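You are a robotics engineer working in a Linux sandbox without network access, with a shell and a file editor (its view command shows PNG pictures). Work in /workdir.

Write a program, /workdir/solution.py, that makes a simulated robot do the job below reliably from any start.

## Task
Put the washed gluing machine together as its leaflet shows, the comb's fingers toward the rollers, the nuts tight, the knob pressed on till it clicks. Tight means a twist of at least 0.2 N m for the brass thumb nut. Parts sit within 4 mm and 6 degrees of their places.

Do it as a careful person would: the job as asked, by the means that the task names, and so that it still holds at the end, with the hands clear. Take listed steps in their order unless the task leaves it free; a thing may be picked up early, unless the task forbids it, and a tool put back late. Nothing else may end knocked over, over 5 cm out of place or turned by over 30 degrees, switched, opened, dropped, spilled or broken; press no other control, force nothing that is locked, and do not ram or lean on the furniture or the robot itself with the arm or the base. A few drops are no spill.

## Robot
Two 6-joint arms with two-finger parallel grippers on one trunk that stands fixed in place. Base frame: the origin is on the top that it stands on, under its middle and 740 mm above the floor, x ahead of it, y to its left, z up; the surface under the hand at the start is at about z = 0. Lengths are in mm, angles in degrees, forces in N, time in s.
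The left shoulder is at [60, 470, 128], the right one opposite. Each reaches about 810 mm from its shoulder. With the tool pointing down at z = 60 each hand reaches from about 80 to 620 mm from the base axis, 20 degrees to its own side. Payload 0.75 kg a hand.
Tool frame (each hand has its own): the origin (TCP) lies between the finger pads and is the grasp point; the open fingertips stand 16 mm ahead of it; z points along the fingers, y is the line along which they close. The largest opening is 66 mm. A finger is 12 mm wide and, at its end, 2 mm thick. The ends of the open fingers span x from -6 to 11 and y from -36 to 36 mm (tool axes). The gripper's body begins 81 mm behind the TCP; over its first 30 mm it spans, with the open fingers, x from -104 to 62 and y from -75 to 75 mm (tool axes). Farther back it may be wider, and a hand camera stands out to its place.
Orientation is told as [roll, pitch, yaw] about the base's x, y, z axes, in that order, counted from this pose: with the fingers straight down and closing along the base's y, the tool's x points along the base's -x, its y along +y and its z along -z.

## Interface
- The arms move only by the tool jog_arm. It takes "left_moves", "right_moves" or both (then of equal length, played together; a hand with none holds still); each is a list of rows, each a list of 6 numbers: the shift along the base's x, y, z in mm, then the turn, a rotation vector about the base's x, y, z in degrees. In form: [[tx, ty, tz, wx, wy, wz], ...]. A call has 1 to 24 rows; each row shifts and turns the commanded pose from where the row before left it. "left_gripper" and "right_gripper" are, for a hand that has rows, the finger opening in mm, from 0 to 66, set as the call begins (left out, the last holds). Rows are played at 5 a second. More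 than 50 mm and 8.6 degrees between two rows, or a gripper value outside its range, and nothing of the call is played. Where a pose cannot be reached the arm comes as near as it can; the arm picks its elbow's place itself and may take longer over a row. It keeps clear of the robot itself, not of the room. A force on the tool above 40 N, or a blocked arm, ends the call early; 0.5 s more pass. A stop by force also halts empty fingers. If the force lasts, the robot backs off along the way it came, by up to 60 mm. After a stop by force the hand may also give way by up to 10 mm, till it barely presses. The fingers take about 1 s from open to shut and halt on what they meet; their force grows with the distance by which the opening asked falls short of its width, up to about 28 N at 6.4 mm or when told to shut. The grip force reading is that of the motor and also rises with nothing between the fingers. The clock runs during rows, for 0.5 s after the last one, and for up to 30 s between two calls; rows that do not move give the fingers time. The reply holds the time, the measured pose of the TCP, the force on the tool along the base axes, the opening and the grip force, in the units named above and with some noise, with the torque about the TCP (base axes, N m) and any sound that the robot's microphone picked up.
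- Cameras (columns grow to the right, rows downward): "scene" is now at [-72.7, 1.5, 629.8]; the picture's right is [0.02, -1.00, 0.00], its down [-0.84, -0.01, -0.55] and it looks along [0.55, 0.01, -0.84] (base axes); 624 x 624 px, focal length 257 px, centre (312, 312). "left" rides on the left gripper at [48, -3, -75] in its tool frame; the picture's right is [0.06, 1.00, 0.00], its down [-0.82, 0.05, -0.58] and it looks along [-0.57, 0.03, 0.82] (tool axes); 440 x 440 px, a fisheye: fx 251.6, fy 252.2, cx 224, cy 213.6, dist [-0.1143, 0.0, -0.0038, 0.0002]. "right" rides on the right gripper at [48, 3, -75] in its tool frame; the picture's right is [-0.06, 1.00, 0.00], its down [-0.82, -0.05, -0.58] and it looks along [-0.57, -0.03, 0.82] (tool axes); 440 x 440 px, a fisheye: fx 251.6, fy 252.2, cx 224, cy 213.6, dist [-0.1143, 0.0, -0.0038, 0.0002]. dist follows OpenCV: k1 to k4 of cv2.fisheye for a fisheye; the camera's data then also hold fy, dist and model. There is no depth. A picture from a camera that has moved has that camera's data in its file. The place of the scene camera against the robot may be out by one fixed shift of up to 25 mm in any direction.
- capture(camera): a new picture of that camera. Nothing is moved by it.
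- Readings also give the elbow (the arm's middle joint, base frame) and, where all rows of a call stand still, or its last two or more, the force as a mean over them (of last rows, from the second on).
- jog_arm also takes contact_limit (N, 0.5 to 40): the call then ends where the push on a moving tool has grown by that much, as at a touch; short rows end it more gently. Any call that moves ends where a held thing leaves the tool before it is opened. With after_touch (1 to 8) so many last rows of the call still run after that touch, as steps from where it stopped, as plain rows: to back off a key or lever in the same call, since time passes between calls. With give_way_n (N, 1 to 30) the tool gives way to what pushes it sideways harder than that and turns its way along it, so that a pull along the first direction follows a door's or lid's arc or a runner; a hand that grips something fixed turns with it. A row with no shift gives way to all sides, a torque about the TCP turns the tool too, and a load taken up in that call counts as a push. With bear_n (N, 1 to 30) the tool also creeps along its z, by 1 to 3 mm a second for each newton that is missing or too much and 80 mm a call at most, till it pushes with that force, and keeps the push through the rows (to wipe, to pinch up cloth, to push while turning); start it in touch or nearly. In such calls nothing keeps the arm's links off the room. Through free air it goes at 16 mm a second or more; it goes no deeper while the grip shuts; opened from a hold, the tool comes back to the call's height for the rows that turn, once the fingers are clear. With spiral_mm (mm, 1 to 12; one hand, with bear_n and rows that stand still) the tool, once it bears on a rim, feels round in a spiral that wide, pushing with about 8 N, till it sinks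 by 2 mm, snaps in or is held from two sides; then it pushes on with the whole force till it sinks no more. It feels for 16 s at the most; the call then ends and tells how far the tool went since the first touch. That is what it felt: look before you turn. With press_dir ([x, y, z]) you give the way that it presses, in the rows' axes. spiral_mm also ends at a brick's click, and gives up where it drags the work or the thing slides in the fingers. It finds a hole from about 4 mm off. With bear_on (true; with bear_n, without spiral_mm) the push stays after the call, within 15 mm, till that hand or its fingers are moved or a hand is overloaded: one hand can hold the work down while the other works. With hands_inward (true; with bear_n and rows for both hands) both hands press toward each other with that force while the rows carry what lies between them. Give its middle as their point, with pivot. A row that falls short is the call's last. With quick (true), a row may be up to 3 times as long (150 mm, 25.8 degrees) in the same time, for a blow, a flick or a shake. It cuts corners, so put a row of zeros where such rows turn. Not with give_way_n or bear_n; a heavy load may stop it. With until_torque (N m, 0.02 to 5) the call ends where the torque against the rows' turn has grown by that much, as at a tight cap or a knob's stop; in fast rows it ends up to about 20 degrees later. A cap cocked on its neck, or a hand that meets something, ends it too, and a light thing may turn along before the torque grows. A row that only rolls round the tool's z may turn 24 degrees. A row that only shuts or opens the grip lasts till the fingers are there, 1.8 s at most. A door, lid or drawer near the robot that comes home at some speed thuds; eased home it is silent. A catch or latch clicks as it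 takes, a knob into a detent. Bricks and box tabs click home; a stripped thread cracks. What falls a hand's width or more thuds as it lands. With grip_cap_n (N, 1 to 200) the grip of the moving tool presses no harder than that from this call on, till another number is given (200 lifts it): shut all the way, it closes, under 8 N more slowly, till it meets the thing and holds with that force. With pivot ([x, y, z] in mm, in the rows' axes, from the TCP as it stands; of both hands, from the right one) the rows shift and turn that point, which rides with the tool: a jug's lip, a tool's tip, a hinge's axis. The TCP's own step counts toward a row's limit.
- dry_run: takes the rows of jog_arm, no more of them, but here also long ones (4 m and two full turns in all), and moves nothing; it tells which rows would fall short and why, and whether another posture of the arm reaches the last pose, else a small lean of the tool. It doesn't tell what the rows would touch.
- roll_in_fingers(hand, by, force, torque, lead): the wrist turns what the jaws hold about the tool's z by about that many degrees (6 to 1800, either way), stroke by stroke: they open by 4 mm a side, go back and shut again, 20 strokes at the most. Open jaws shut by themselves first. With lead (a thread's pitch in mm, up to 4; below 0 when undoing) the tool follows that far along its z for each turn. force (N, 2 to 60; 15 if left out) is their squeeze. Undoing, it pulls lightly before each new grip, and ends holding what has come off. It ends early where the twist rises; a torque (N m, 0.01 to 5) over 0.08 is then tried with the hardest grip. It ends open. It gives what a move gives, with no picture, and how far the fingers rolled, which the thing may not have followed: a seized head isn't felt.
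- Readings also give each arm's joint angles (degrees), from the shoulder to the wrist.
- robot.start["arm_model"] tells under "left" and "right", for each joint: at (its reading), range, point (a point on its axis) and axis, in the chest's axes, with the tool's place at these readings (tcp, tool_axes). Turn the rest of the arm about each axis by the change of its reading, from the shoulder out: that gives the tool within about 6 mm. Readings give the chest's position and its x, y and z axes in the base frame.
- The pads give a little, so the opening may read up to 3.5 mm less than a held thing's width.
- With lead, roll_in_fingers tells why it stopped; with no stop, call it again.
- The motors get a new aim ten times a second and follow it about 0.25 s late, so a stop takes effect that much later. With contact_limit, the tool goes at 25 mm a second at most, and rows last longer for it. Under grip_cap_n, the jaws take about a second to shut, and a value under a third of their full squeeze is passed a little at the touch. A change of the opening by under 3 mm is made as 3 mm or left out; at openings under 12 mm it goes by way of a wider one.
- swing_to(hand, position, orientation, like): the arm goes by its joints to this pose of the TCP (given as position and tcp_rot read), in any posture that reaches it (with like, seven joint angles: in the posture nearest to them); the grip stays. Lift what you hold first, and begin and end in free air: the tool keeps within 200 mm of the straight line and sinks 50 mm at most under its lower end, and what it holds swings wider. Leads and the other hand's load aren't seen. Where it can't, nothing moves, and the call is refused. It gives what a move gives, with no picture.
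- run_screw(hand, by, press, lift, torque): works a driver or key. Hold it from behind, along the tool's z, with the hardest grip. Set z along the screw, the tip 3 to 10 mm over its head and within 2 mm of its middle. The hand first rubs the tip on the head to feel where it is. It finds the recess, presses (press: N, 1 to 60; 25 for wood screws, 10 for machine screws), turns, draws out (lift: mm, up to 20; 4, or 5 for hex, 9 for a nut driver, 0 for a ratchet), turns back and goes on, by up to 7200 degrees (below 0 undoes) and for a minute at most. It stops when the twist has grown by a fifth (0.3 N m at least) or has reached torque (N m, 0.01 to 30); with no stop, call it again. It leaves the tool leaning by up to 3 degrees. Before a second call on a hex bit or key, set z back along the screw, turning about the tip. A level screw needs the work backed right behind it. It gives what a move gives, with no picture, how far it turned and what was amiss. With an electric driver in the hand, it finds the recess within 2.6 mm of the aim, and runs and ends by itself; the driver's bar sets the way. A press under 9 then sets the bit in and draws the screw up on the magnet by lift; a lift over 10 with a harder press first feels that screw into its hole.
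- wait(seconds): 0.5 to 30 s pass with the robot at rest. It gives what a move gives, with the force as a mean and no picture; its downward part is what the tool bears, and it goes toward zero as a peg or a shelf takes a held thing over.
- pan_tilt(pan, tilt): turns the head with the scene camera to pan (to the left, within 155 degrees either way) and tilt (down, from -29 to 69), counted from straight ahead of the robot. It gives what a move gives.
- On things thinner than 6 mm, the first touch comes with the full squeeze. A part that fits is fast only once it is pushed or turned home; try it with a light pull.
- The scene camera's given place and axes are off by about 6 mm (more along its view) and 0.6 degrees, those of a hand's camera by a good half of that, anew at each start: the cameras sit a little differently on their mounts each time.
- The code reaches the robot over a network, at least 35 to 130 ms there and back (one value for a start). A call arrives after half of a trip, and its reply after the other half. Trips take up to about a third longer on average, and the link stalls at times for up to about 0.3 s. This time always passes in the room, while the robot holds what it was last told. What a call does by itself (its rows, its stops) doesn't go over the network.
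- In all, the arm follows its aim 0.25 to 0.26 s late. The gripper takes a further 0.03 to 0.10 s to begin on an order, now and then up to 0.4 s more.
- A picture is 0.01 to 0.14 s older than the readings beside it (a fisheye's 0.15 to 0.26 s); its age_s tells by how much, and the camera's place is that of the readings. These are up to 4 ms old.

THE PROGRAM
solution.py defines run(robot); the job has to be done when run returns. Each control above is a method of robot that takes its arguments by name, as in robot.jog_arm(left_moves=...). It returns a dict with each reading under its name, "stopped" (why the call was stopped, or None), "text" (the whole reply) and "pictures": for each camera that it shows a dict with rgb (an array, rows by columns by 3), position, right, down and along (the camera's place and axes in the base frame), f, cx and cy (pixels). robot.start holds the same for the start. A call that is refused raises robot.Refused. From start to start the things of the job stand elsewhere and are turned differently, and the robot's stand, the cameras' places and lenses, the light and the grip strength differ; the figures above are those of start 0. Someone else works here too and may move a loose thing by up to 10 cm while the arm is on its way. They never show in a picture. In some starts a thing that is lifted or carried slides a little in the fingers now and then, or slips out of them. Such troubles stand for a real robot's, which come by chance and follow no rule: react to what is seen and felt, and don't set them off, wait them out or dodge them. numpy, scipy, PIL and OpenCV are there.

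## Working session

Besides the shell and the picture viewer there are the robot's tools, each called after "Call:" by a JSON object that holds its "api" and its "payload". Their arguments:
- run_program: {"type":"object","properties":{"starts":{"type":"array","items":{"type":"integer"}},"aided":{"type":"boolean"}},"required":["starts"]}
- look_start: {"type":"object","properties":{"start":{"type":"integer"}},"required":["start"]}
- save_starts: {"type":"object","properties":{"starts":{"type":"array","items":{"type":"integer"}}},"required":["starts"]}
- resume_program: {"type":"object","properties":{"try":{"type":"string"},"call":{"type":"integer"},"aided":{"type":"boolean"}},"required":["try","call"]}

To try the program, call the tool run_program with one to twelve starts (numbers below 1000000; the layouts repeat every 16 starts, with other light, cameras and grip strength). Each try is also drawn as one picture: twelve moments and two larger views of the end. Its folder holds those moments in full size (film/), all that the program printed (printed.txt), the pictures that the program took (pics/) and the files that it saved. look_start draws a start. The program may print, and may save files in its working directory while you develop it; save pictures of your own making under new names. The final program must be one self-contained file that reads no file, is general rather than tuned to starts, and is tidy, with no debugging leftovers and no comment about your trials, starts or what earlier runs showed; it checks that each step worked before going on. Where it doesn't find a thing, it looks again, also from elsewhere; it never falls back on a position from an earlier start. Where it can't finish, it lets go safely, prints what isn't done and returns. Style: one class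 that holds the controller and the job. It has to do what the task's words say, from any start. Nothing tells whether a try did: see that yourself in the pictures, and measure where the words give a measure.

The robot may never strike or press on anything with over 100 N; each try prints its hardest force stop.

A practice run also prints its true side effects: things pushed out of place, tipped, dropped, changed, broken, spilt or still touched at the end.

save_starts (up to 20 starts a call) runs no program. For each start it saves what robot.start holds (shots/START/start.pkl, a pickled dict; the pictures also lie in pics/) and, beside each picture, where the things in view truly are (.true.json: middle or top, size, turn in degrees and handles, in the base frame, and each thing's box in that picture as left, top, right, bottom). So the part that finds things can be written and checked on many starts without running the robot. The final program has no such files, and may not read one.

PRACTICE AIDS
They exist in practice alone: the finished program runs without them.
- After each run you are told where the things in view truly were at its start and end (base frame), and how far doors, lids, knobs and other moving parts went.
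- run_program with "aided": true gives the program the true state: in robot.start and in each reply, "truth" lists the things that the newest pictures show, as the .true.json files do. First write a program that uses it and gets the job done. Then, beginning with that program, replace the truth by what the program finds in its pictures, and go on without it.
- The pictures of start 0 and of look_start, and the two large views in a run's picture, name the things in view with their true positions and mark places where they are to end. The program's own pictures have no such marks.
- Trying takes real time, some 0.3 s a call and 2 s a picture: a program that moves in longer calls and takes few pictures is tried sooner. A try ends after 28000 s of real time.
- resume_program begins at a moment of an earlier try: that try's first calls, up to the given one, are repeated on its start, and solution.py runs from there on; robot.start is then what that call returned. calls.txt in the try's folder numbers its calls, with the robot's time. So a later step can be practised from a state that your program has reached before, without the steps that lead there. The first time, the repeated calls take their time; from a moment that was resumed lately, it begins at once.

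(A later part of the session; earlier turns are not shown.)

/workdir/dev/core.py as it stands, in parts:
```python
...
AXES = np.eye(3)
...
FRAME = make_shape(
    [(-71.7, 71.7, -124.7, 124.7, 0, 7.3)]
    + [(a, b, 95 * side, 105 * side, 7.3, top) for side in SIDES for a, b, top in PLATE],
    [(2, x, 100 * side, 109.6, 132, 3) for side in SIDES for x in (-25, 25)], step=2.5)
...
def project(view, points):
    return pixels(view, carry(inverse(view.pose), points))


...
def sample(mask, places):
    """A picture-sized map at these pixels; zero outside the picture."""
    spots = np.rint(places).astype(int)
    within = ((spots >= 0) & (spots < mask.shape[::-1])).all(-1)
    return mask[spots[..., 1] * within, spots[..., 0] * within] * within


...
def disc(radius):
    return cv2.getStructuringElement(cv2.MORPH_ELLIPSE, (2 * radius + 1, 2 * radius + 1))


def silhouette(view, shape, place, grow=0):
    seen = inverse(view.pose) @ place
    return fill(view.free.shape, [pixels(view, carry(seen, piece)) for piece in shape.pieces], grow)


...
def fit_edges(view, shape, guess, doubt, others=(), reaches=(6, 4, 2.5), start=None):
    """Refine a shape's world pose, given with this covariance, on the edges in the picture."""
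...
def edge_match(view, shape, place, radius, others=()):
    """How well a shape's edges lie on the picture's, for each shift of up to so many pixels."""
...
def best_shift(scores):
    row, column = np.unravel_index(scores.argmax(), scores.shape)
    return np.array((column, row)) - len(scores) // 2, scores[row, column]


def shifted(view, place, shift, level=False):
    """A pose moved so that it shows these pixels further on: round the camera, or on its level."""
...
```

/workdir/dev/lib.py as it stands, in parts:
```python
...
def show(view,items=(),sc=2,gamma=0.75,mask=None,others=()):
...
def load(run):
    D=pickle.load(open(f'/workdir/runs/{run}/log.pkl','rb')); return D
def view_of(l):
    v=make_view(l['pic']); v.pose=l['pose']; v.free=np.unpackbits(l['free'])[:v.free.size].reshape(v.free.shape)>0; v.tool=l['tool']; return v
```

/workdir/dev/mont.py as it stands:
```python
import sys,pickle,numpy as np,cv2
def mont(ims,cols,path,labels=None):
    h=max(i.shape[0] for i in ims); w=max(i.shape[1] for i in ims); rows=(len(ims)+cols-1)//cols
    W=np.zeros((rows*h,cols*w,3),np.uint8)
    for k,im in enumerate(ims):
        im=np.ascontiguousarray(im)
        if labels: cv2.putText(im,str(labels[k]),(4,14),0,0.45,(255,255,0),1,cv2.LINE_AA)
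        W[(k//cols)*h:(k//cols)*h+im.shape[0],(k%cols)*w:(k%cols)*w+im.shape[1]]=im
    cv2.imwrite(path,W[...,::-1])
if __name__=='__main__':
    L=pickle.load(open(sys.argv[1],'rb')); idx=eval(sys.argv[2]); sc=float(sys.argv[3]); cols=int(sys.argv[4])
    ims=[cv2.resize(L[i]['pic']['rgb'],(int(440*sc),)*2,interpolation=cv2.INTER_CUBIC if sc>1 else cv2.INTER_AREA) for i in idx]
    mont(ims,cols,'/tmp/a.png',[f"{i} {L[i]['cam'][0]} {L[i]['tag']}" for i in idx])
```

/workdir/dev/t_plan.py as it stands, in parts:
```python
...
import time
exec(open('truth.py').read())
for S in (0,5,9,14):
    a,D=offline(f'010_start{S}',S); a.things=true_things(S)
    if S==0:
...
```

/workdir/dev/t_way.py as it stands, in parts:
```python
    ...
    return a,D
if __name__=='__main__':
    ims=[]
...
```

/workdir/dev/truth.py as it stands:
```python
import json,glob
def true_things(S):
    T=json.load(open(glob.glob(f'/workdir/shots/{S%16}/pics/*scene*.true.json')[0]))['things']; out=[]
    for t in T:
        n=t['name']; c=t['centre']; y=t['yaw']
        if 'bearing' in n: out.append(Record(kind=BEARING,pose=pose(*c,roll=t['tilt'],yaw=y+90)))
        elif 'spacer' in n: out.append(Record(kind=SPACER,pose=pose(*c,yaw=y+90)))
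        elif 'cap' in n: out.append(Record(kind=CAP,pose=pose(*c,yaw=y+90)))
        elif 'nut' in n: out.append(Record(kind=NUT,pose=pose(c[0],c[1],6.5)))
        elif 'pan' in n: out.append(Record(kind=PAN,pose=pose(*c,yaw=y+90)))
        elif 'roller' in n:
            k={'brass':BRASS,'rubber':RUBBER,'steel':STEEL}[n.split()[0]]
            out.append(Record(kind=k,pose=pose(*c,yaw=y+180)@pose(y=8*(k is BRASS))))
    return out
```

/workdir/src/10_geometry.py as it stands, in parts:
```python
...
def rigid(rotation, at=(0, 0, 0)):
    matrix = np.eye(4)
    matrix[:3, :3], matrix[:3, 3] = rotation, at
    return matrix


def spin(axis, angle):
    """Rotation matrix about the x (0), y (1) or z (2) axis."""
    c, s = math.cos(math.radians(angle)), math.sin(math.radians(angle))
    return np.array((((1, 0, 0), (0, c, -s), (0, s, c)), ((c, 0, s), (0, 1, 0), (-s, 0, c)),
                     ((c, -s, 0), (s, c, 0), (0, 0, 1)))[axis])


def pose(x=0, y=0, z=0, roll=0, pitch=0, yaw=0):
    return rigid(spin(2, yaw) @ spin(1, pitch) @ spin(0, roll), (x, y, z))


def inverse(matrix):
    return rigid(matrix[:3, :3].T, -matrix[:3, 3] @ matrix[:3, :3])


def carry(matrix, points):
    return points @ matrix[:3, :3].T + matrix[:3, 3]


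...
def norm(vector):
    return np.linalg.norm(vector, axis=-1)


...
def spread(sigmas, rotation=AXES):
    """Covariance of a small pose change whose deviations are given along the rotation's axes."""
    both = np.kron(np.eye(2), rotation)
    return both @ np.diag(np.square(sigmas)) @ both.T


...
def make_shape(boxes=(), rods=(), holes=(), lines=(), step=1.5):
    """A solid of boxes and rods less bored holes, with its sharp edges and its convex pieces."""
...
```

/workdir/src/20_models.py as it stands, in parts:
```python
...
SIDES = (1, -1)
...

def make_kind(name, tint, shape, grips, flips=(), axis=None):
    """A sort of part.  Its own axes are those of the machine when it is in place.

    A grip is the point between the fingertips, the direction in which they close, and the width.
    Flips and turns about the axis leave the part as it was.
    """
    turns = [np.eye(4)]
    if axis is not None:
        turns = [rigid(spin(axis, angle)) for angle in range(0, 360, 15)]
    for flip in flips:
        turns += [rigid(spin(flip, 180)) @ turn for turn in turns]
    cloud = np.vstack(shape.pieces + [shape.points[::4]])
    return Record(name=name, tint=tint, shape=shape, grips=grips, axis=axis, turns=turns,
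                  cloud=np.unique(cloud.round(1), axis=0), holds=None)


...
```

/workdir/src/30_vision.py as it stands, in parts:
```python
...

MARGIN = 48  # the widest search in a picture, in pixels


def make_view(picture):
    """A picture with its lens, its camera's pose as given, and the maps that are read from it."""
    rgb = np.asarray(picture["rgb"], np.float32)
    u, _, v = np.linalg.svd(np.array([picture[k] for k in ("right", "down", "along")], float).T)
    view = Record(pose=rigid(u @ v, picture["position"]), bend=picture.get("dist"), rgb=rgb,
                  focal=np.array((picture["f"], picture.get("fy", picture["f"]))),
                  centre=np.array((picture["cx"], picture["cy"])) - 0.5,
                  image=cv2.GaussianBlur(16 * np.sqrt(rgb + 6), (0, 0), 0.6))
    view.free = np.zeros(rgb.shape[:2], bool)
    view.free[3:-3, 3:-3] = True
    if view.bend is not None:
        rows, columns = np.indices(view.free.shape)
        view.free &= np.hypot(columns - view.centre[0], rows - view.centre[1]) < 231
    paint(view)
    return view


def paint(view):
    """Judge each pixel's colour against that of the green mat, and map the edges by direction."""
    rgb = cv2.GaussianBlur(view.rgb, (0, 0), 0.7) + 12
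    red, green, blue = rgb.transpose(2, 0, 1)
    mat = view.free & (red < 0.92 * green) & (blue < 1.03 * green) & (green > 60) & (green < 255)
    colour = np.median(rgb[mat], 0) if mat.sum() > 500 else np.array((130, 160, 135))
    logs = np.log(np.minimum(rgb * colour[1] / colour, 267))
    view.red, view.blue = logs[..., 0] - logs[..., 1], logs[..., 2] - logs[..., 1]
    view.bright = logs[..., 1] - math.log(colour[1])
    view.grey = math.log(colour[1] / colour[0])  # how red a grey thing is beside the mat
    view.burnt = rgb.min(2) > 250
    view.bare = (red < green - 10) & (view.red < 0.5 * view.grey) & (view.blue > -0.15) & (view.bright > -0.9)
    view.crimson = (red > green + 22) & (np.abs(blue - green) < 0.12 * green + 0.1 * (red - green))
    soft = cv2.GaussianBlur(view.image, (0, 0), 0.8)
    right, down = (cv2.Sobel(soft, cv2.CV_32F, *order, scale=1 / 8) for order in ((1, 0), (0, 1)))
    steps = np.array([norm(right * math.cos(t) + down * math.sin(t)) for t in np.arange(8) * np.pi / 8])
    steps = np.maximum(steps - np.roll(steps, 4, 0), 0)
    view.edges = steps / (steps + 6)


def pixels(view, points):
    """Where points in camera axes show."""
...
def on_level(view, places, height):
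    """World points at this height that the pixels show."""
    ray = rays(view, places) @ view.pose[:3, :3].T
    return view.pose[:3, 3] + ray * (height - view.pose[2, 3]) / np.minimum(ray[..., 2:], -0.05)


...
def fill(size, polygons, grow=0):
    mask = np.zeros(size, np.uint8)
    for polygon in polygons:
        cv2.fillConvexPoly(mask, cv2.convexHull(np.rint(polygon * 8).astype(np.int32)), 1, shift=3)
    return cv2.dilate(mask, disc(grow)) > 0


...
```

View /tmp/a.png

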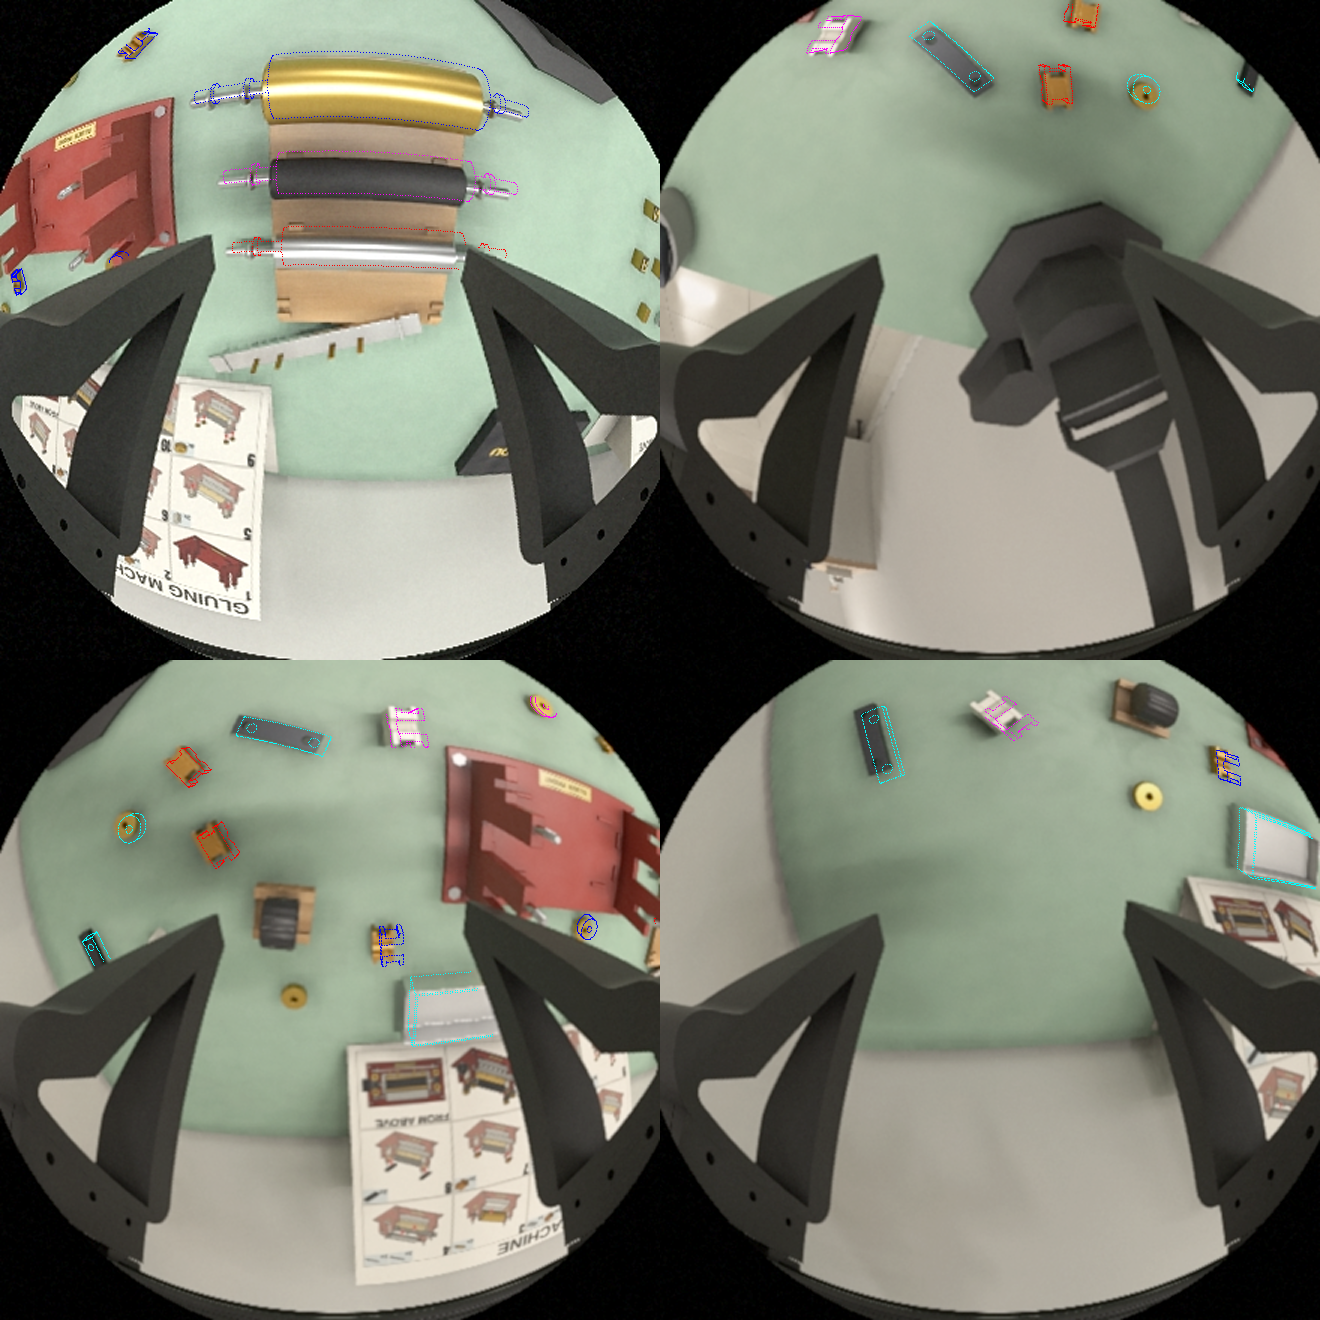

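```bash
cd /workdir/dev && cat > t_col.py <<'EOF'
from lib import *
exec(open('truth.py').read())
data={}
for S in (0,5,9,14):
    D=load(f'010_start{S}'); things=true_things(S)
    for l in D['log']:
        v=view_of(l)
        fm=silhouette(v,FRAME,l['machine'],3)
        for t in things:
            if norm(t.pose[:3,3]-v.pose[:3,3])>400: continue
            if not sample(v.free&~fm,project(v,t.pose[:3,3])): continue
            sh,sc=best_shift(edge_match(v,t.kind.shape,t.pose,9))
            f=fit_edges(v,t.kind.shape,shifted(v,t.pose,sh,True),spread((3,3,1,1,1,3)))
            if f.score<0.35: continue
            m=(cv2.erode(np.uint8(silhouette(v,t.kind.shape,f.pose)),disc(1))>0)&v.free&~fm
            X_=np.c_[v.red[m]-v.grey,v.blue[m],v.bright[m]]
            data.setdefault(t.kind.name,[]).append(X_[np.random.permutation(len(X_))[:150]])
        m=v.free&v.bare; X_=np.c_[v.red[m]-v.grey,v.blue[m],v.bright[m]]; data.setdefault('mat',[]).append(X_[np.random.permutation(len(X_))[:150]])
        m=(cv2.erode(np.uint8(fm),disc(5))>0)&v.free; X_=np.c_[v.red[m]-v.grey,v.blue[m],v.bright[m]]; data.setdefault('frame',[]).append(X_[np.random.permutation(len(X_))[:150]])
    print(S,'grey',[round(view_of(D['log'][i]).grey,2) for i in (0,5)])
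ims=[];lab=[]
for k,L in data.items():
    X_=np.vstack(L); im=np.zeros((200,400,3),np.uint8)
    for j,(a,lo,hi) in enumerate(((0,-.5,1.0),(2,-1.6,.8))):
        H=np.histogram2d(-X_[:,1],X_[:,a],bins=(100,100),range=((-.5,1.3),(lo,hi)))[0]
        H=cv2.resize((np.log1p(H)/np.log1p(H.max())*255).astype(np.uint8),(200,200),interpolation=cv2.INTER_NEAREST)
        im[:,200*j:200*j+200]=H[...,None]; im[int(.5/1.8*200),:,0]=160; im[:,200*j+int(-lo/(hi-lo)*200),0]=160
    im[:,0,2]=255;im[0,:,2]=255
    ims.append(im); lab.append(k); print(k,len(L),np.percentile(X_,[5,50,95],axis=0).T.round(2).tolist())
mont(ims,3,'/tmp/a.png',lab)
EOF
python t_col.py
```

```text
0 grey [0.12, 0.15]
5 grey [0.19, 0.19]
9 grey [0.14, 0.15]
14 grey [0.19, 0.17]
pan 25 [[-0.2, -0.03, 0.04], [-0.01, 0.12, 0.14], [-0.46, -0.1, 0.27]]
bearing 56 [[-0.04, 0.24, 0.4], [-0.73, -0.48, -0.1], [-0.96, -0.49, 0.27]]
cap bar 27 [[-0.22, -0.07, 0.01], [0.01, 0.14, 0.2], [-1.5, -1.09, -0.47]]
spacer 35 [[-0.12, -0.01, 0.05], [-0.02, 0.05, 0.09], [-0.58, 0.06, 0.41]]
nut 44 [[-0.11, 0.14, 0.25], [-0.75, -0.55, -0.17], [-0.71, -0.33, 0.41]]
mat 68 [[-0.21, -0.16, -0.11], [-0.02, -0.0, 0.02], [-0.34, 0.0, 0.17]]
frame 68 [[0.23, 0.65, 0.89], [-0.05, 0.04, 0.11], [-1.57, -0.93, -0.2]]
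brass roller 18 [[-0.11, 0.17, 0.29], [-0.73, -0.59, 0.08], [-0.82, -0.37, 0.28]]
rubber roller 14 [[-0.04, 0.01, 0.16], [-0.06, 0.12, 0.15], [-1.67, -1.09, -0.27]]
steel roller 15 [[-0.14, 0.0, 0.22], [-0.16, 0.07, 0.13], [-0.8, -0.21, 0.33]]
```

View /tmp/a.png

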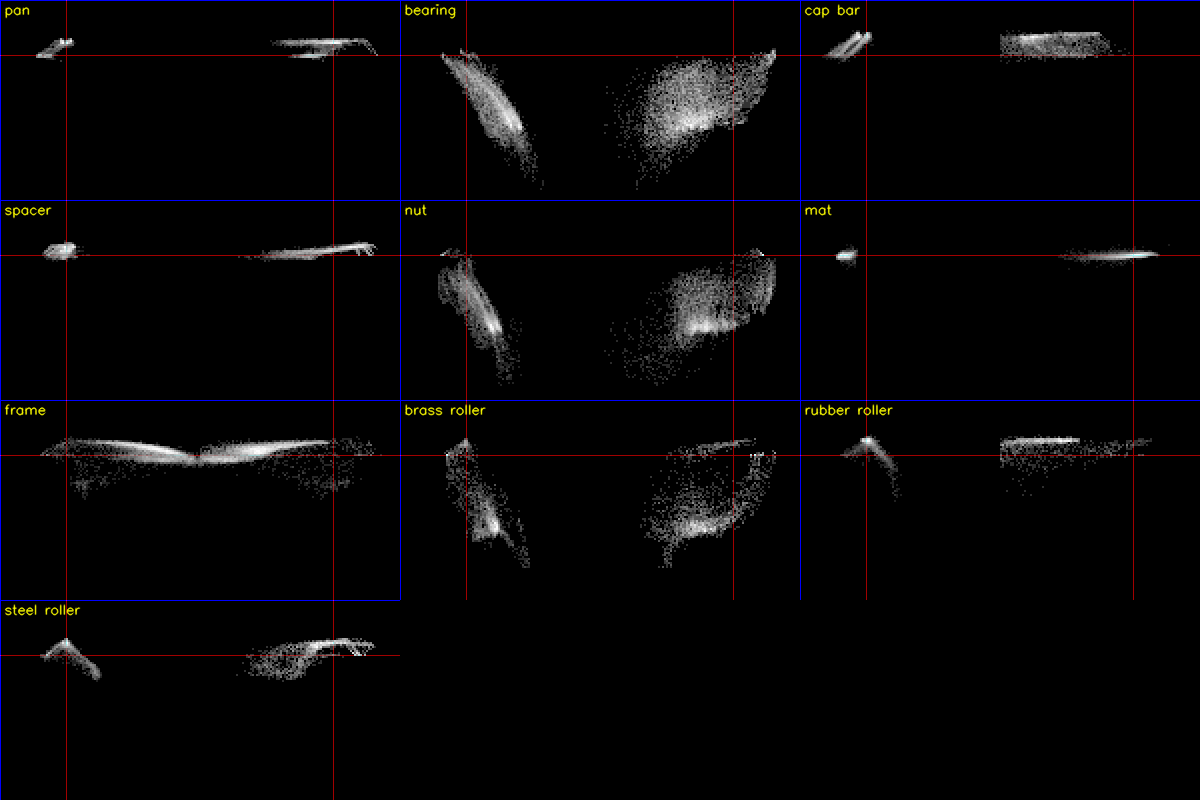

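```bash
cd /workdir && python - <<'EOF'
p='src/30_vision.py'; s=open(p).read()
a=s.index('    logs = np.log(np.minimum(rgb * colour[1]'); b=s.index('    soft = cv2.GaussianBlur(view.image')
s=s[:a]+'''    logs = np.log(np.minimum(rgb * colour[1] / colour, 267))
    warm, cool = logs[..., 0] - logs[..., 1], logs[..., 2] - logs[..., 1]
    bright, grey = logs[..., 1] - math.log(colour[1]), math.log(colour[1] / colour[0])
    view.tints = np.select(
        (~view.free | (rgb.min(2) > 252),
         (cool < -0.14) & (cool < -0.72 * warm),
         (warm > grey + 0.12) & (cool < -0.2 * warm),
         warm > grey + 0.16,
         bright < -0.85,
         (red < green - 8) & (warm + np.maximum(cool, 0) < 0.55 * grey + 0.02),
         bright < -0.55),
        (BLANK, YELLOW, WOOD, RED, BLACK, MAT, DIM), PALE)
'''+s[b:]
s=s.replace("MARGIN = 48  # the widest search in a picture, in pixels\n","MARGIN = 48  # the widest search in a picture, in pixels\nBLANK, MAT, YELLOW, WOOD, RED, BLACK, DIM, PALE = range(8)  # the tints that pixels are sorted by\n")
open(p,'w').write(s)
EOF
cd dev && cat >> lib.py <<'EOF'
PAL=np.array([(0,0,160),(0,130,0),(255,220,0),(170,110,50),(255,0,0),(0,0,0),(100,100,130),(240,240,240)],np.uint8)
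EOF
cat > t_lab.py <<'EOF'
from lib import *
ims=[];lab=[]
for S,i in ((0,9),(0,15),(3,14),(3,15),(3,9),(5,14),(10,15),(10,10),(13,9),(12,15)):
    D=load(f'010_start{S}'); v=view_of(D['log'][i]); ims+= [show(v,(),1,1)[:300],PAL[v.tints][:300]]; lab+=[f'{S}/{i}','']
mont(ims,4,'/tmp/a.png',lab)
EOF
python t_lab.py
```

```text
(no output)
```

View /tmp/a.png

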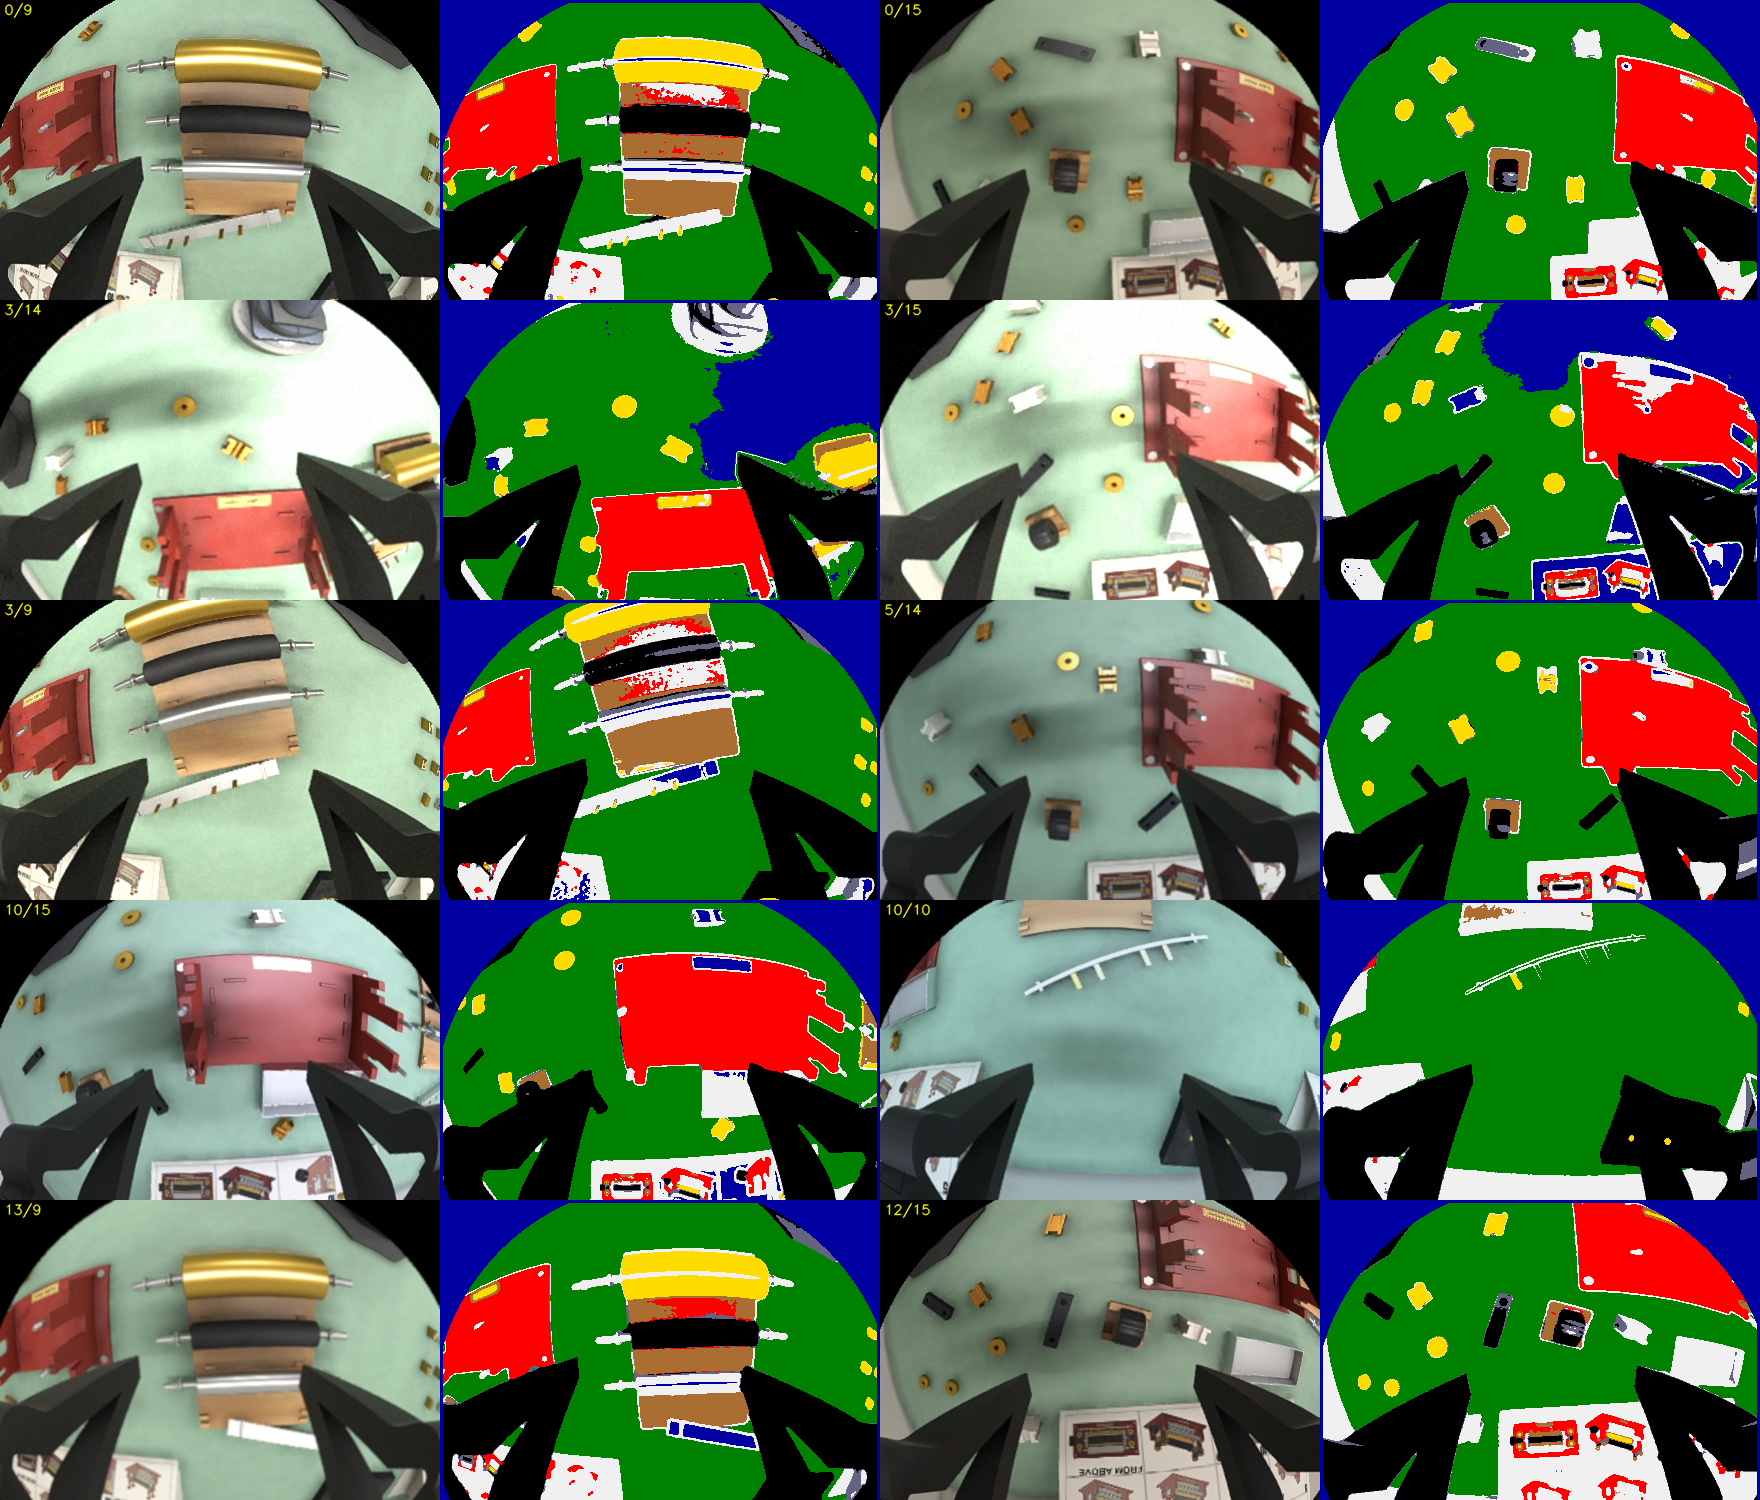

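```bash
cd /workdir && python - <<'EOF'
p='src/30_vision.py'; s=open(p).read()
a=s.index('    logs = np.log(np.minimum(rgb * colour[1]'); b=s.index('    soft = cv2.GaussianBlur(view.image')
s=s[:a]+'''    logs = np.log(rgb / colour)
    warm, cool = logs[..., 0] - logs[..., 1], logs[..., 2] - logs[..., 1]
    grey = math.log(colour[1] / colour[0])  # how warm a grey thing is beside the mat
    view.tints = np.select(
        (~view.free,
         (cool < -0.14) & (cool < -0.72 * warm),
         (warm > grey + 0.12) & (cool < -0.2 * warm),
         warm > grey + 0.16,
         logs[..., 1] < -0.85,
         warm + np.maximum(cool, 0) < 0.55 * grey + 0.02,
         green > 260,
         logs[..., 1] < -0.55),
        (BLANK, YELLOW, WOOD, RED, BLACK, MAT, BURNT, DIM), PALE)
'''+s[b:]
s=s.replace("BLANK, MAT, YELLOW, WOOD, RED, BLACK, DIM, PALE = range(8)  # the tints that pixels are sorted by\n",
'''BLANK, BURNT, MAT, YELLOW, WOOD, RED, BLACK, DIM, PALE = range(9)  # the tints that pixels are sorted by
EVIDENCE = {"yellow": np.float32((0, 0.1, -1, 1, -0.2, -1, -0.3, -0.3, -0.1)),  # of each tint for a colour
            "pale": np.float32((0, 0.5, -1, -0.5, -0.7, -1, -0.5, 0.3, 1)),
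            "black": np.float32((0, 0, -1, -1, -0.7, -0.7, 1, 0.7, -0.2))}
''')
s=s.replace("def make_view(picture):","def make_view(picture):")
open(p,'w').write(s)

p='src/20_models.py'; s=open(p).read()
a=s.index('def make_kind')
s=s[:a]+'''def make_kind(name, colour, count, shape, plan, rests, grips, flips=(), axis=None, play=(1.5, 1, 1)):
    """A sort of part.  Its own axes are those of the machine when it is in place.

    The plan is its rough width and length from above.  A rest is its height, roll and pitch when it
    lies about, and the play is how far these may be off.  A grip is the point between the fingertips,
    the direction in which they close, and the width.  Flips, and turns about the axis, leave the
    part as it was.
    """
    turns = [np.eye(4)]
    if axis is not None:
        turns = [rigid(spin(axis, angle)) for angle in range(0, 360, 15)]
    for flip in flips:
        turns += [rigid(spin(flip, 180)) @ turn for turn in turns]
    cloud = np.unique(np.vstack(shape.pieces + [shape.points[::4]]).round(1), axis=0)
    return Record(name=name, colour=colour, count=count, shape=shape, plan=plan, grips=grips, axis=axis,
                  rests=[pose(0, 0, *rest) for rest in rests], play=play, turns=turns, cloud=cloud, holds=None)


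def block(half, grooves):
    """A bearing or a spacer: a core between two flanges, grooved for the shafts."""
    return make_shape(
        [(-12, 12, -5.85, 5.85, -half, half)] + [(-16, 16, 5.85 * s, 9.5 * s, -half, half) for s in SIDES],
        holes=[(1, 0, half * end, -9.5, 9.5, 5.6) for end in grooves],
        lines=[((5.6 * s, -9.5, half * end), (5.6 * s, 9.5, half * end)) for s in SIDES for end in grooves])


def roller(body, shaft, collars, right_end=-112):
    return make_shape(rods=[(1, 0, 0, -70, 70, body), (1, 0, 0, right_end, 112, shaft)]
                      + [(1, 0, 0, *collar) for collar in collars], step=2)


X, Y, Z = AXES
BEARING = make_kind(
    "bearing", "yellow", 4, block(8, (1,)), (28, 22), [(8, 0, 0), (8, 180, 0)],
    [((0, 0, 0), Y, 19), ((0, 0, -2.6), Y, 19)], (2,))
SPACER = make_kind(
    "spacer", "pale", 2, block(21, SIDES), (30, 24), [(21, 0, 0)], [((0, 0, 9), Y, 19)], (0, 2))
CAP = make_kind(
    "cap bar", "black", 2, make_shape([(-35, 35, -9, 9, -6, 6)], holes=[(2, 25 * s, 0, -6, 6, 4) for s in SIDES]),
    (70, 18), [(6, 0, 0)], [((0, 0, -1), Y, 18)], (0, 2))
NUT = make_kind(
    "nut", "yellow", 4,
    make_shape(rods=[(2, 0, 0, -3.5, 6.5, 13), (2, 0, 0, -6.5, -3.5, 7)], holes=[(2, 0, 0, -6.5, 6.5, 3.7)]),
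    (24, 24), [(6.5, 0, 0)], [((0, 0, -1.5), Y, 26)], axis=2)
PAN = make_kind(
    "pan", "pale", 1,
    make_shape([(-34, 34, -80, 80, -14, -12)] + [(32 * s, 34 * s, -80, 80, -14, 14) for s in SIDES]
               + [(-34, 34, 78 * s, 80 * s, -14, 14) for s in SIDES], step=2.5),
    (70, 160), [(14, 0, 0)], [((33, 0, 0), X, 2)], (2,))
BRASS = make_kind(
    "brass roller", "yellow", 1, roller(26, 5, ((86, 90, 8.2), (-90, -86, 8.2), (-114, -112, 8.2)), -128),
    (52, 140), [(38, 0, 0)], [((0, 0, -3), X, 52)], axis=1, play=(5, 2, 1))
RUBBER = make_kind(
    "rubber roller", "black", 1, roller(16, 5, ((86, 90, 8.2), (-90, -86, 8.2))),
    (32, 140), [(28, 0, 0)], [((0, 0, -3), X, 32)], (2,), axis=1, play=(5, 2, 1))
STEEL = make_kind(
    "steel roller", "pale", 1, roller(15, 4, ((90.3, 94.2, 7.3), (-94.2, -90.3, 7.3))),
    (30, 140), [(27, 0, 0)], [((0, 0, -3), X, 30)], (2,), axis=1, play=(5, 2, 1))
COMB = make_kind(
    "comb", "pale", 1,
    make_shape([(-2.65, 2.65, -111, 111, -11, 11)] + [(-6.3, 6.3, 90.2 * s, 93.5 * s, -11, 11) for s in SIDES]
               + [(2.65, 25, y - 3, y + 3, 1, 3) for y in (-54, -27, 27, 54)], step=2),
    (14, 222), [(16, 0, 0), (10, 0, -90), (18, 0, 60), (18, 0, 120)], [((0, 0, -2), X, 5.3)], play=(6, 3, 10))
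KNOB = make_kind(
    "knob", "black", 1, make_shape(rods=[(1, 0, 0, -14.5, 14.5, 20.5)], holes=[(1, 0, 0, 0, 14.5, 5.2)]),
    (40, 30), [(29, 0, 0)], [((0, 0, 0), X, 41)], axis=1, play=(3, 3, 1))
KINDS = (BRASS, RUBBER, STEEL, PAN, COMB, KNOB, CAP, SPACER, BEARING, NUT)
'''
open(p,'w').write(s)
EOF
cat > src/35_detect.py <<'EOF'


# ---------------------------------------------------------------------------------- finding parts

def seeds(view, kind, evidence, centre, radius):
    """Places and headings where, seen from above, a patch has the colour and the size of a kind."""
    def box(image, size):
        return cv2.boxFilter(image, -1, tuple(int(side / cell) | 1 for side in size[::-1]),
                             normalize=False, borderType=cv2.BORDER_CONSTANT)

    cell, plan = 2, np.array(kind.plan)
    half = int((radius + plan.max() / 2) / cell) + 8
    rows, columns = (np.indices((2 * half + 1,) * 2) - half) * cell
    points = np.stack((rows + centre[0], columns + centre[1], 0 * rows + kind.rests[0][2, 3]), -1)
    top = sample(evidence, project(view, points))
    best, heading = np.full(top.shape, -1.), np.zeros(top.shape)
    inner, gap, outer = (box(np.ones((201, 201)), plan + grow)[100, 100] for grow in (0, 12, 24))
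    for yaw in np.arange(0, 180, np.clip(45 * (plan.min() / plan.max()) ** 1, 3, 45)):
        turn = cv2.getRotationMatrix2D((half, half), -yaw, 1)
        turned = cv2.warpAffine(top, turn, top.shape)
        alike = np.maximum(turned, 0)
        score = box(turned, plan) / inner - (box(alike, plan + 24) - box(alike, plan + 12)) / (outer - gap)
        score = cv2.warpAffine(score, turn, top.shape, flags=cv2.INTER_LINEAR | cv2.WARP_INVERSE_MAP)
        heading[score > best] = yaw
        best = np.maximum(best, score)
    best[np.hypot(rows, columns) > radius] = -1
    found = []
    while best.max() > 0.2 and len(found) < kind.count + 3:
        peak = np.unravel_index(best.argmax(), best.shape)
        found.append((points[peak], heading[peak]))
        best[norm(points - points[peak]) < 0.4 * plan.max() + 10] = -1
    return found


def tint_match(view, evidence, shape, place, radius):
    """How much a shape's silhouette covers of its colour, for each shift of up to so many pixels."""
    seen = inverse(view.pose) @ place
    pieces = [pixels(view, carry(seen, piece)) for piece in shape.pieces]
    low, high = np.vstack(pieces).min(0).astype(int) - 1, np.vstack(pieces).max(0).astype(int) + 2
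    mask = fill((high - low)[::-1], [piece - low for piece in pieces])
    patch = cv2.warpAffine(evidence, np.c_[np.eye(2), radius - low], high - low + 2 * radius)
    return cv2.matchTemplate(patch, np.float32(mask), cv2.TM_CCORR)


def rest_doubt(kind, place, shift=4, turn=6):
    height, roll, pitch = kind.play
    return spread((shift, shift, height, roll, pitch, turn), spin(2, heading_of(place)))


def heading_of(place):
    x, y = place[:2, 1] if abs(place[2, 1]) < 0.7 else place[:2, 0]
    return math.degrees(math.atan2(-x, y))


def judge(view, kind, fit, evidence):
    """Rate a fitted part: its merit against rivals for the same pixels, and its quality by itself."""
    fit.kind, fit.mask = kind, silhouette(view, kind.shape, fit.pose)
    scale = view.focal[0] / norm(fit.pose[:3, 3] - view.pose[:3, 3])
    near, far = (cv2.dilate(np.uint8(fit.mask), disc(int(k + k * scale))) > 0 for k in (2, 4))
    inner, ring = evidence[fit.mask & view.open], evidence[far & ~near & view.open]
    fit.shown = len(inner) / max(fit.mask.sum(), 1) * np.mean(sample(view.open | view.covered, project(view, carry(fit.pose, kind.cloud))))
    fit.merit = (fit.score - 0.25) * fit.length + inner.sum() / (3 + 3 * scale)
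    fit.inner, fit.ring = inner.sum() / (len(inner) + 1), np.maximum(ring, 0).sum() / (len(ring) + 1)
    fit.quality = fit.score + fit.inner - fit.ring
    fit.scale = scale
    return fit


def match(view, kind, point, yaw, evidence, others):
    """The best fit of a kind of part near a seed."""
    radius = min(int(view.focal[0] / norm(point - view.pose[:3, 3]) * (5 + max(kind.plan) / 16)) + 2, MARGIN)
    swings = (0,) if kind.axis == 2 else range(0, 180, 15) if max(kind.plan) < 50 else (-3, 0, 3)
    ends = (0,) if any(turn[2, 2] > 0.99 and turn[0, 0] < -0.99 for turn in kind.turns) else (0, 180)
    fits = []
    for rest, end in itertools.product(kind.rests, ends):
        starts = []
        for swing in swings:
            start = pose(*point[:2], yaw=yaw + swing + end) @ rest
            shift, score = best_shift(edge_match(view, kind.shape, start, radius, others)
                                      + tint_match(view, evidence, kind.shape, start, radius) / 4)
            starts.append((score, shifted(view, start, shift, level=True)))
        for _, start in sorted(starts, key=lambda pair: -pair[0])[:1 + (len(starts) > 3)]:
            fit = fit_edges(view, kind.shape, start, rest_doubt(kind, start), others, (4, 3, 2.5))
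            fits.append(judge(view, kind, fit, evidence))
    return max(fits, key=lambda fit: fit.merit)


def find_parts(view, kinds, centre, radius, others):
    """The parts of these kinds that a view shows round a place, apart from the things named."""
    view.covered = np.any([silhouette(view, shape, place, 2) for shape, place in others], 0)
    view.open = view.free & ~view.covered
    fits = []
    for kind in kinds:
        evidence = EVIDENCE[kind.colour][view.tints] * view.open
        fits += [match(view, kind, *seed, evidence, others) for seed in seeds(view, kind, evidence, centre, radius)]
    taken, found = np.zeros_like(view.free), []
    for fit in sorted(fits, key=lambda fit: -fit.merit):
        if fit.quality > 0.7 and fit.shown > 0.5 and (taken & fit.mask).sum() < 0.4 * fit.mask.sum():
            taken |= fit.mask
            found.append(fit)
    return found
EOF
cd dev && sed -i 's/^PAL=.*/PAL=np.array([(0,0,160),(0,200,255),(0,130,0),(255,220,0),(170,110,50),(255,0,0),(0,0,0),(100,100,130),(240,240,240)],np.uint8)/' lib.py && cat > t_det.py <<'EOF'
from lib import *
import time,sys
def draw(v,F,sc=2,rows=320):
    im=show(v,[(f.kind.shape,f.pose) for f in F],sc)
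    for f in F:
        u,w=(project(v,f.pose[:3,3])*sc).astype(int)
        cv2.putText(im,'%s%s %.2f'%(f.kind.name[:4],'v' if f.pose[2,2]<-.5 else '',f.quality),(u-30,w-22),0,0.45,(0,0,0),3); cv2.putText(im,'%s%s %.2f'%(f.kind.name[:4],'v' if f.pose[2,2]<-.5 else '',f.quality),(u-30,w-22),0,0.45,(255,255,255),1)
    return im[:int(rows*sc)]
if __name__=='__main__':
    ims=[];lab=[]
    for S,i in eval(sys.argv[1]):
        D=load(f'010_start{S}'); l=D['log'][i]; v=view_of(l); t=time.time()
        F=find_parts(v,KINDS,on_level(v,(224,110),0),230,[(FRAME,l['machine'])])
        print(S,i,round(time.time()-t,1)); ims.append(draw(v,F,1.8,300)); lab.append(f'{S}/{i}')
    mont(ims,2,'/tmp/a.png',lab)
EOF
python t_det.py "((0,9),(0,15),(3,15),(5,14),(10,10),(12,15))"
```

```text
0 9 1.8
0 15 1.1
3 15 1.5
5 14 0.8
10 10 1.0
12 15 1.5
```

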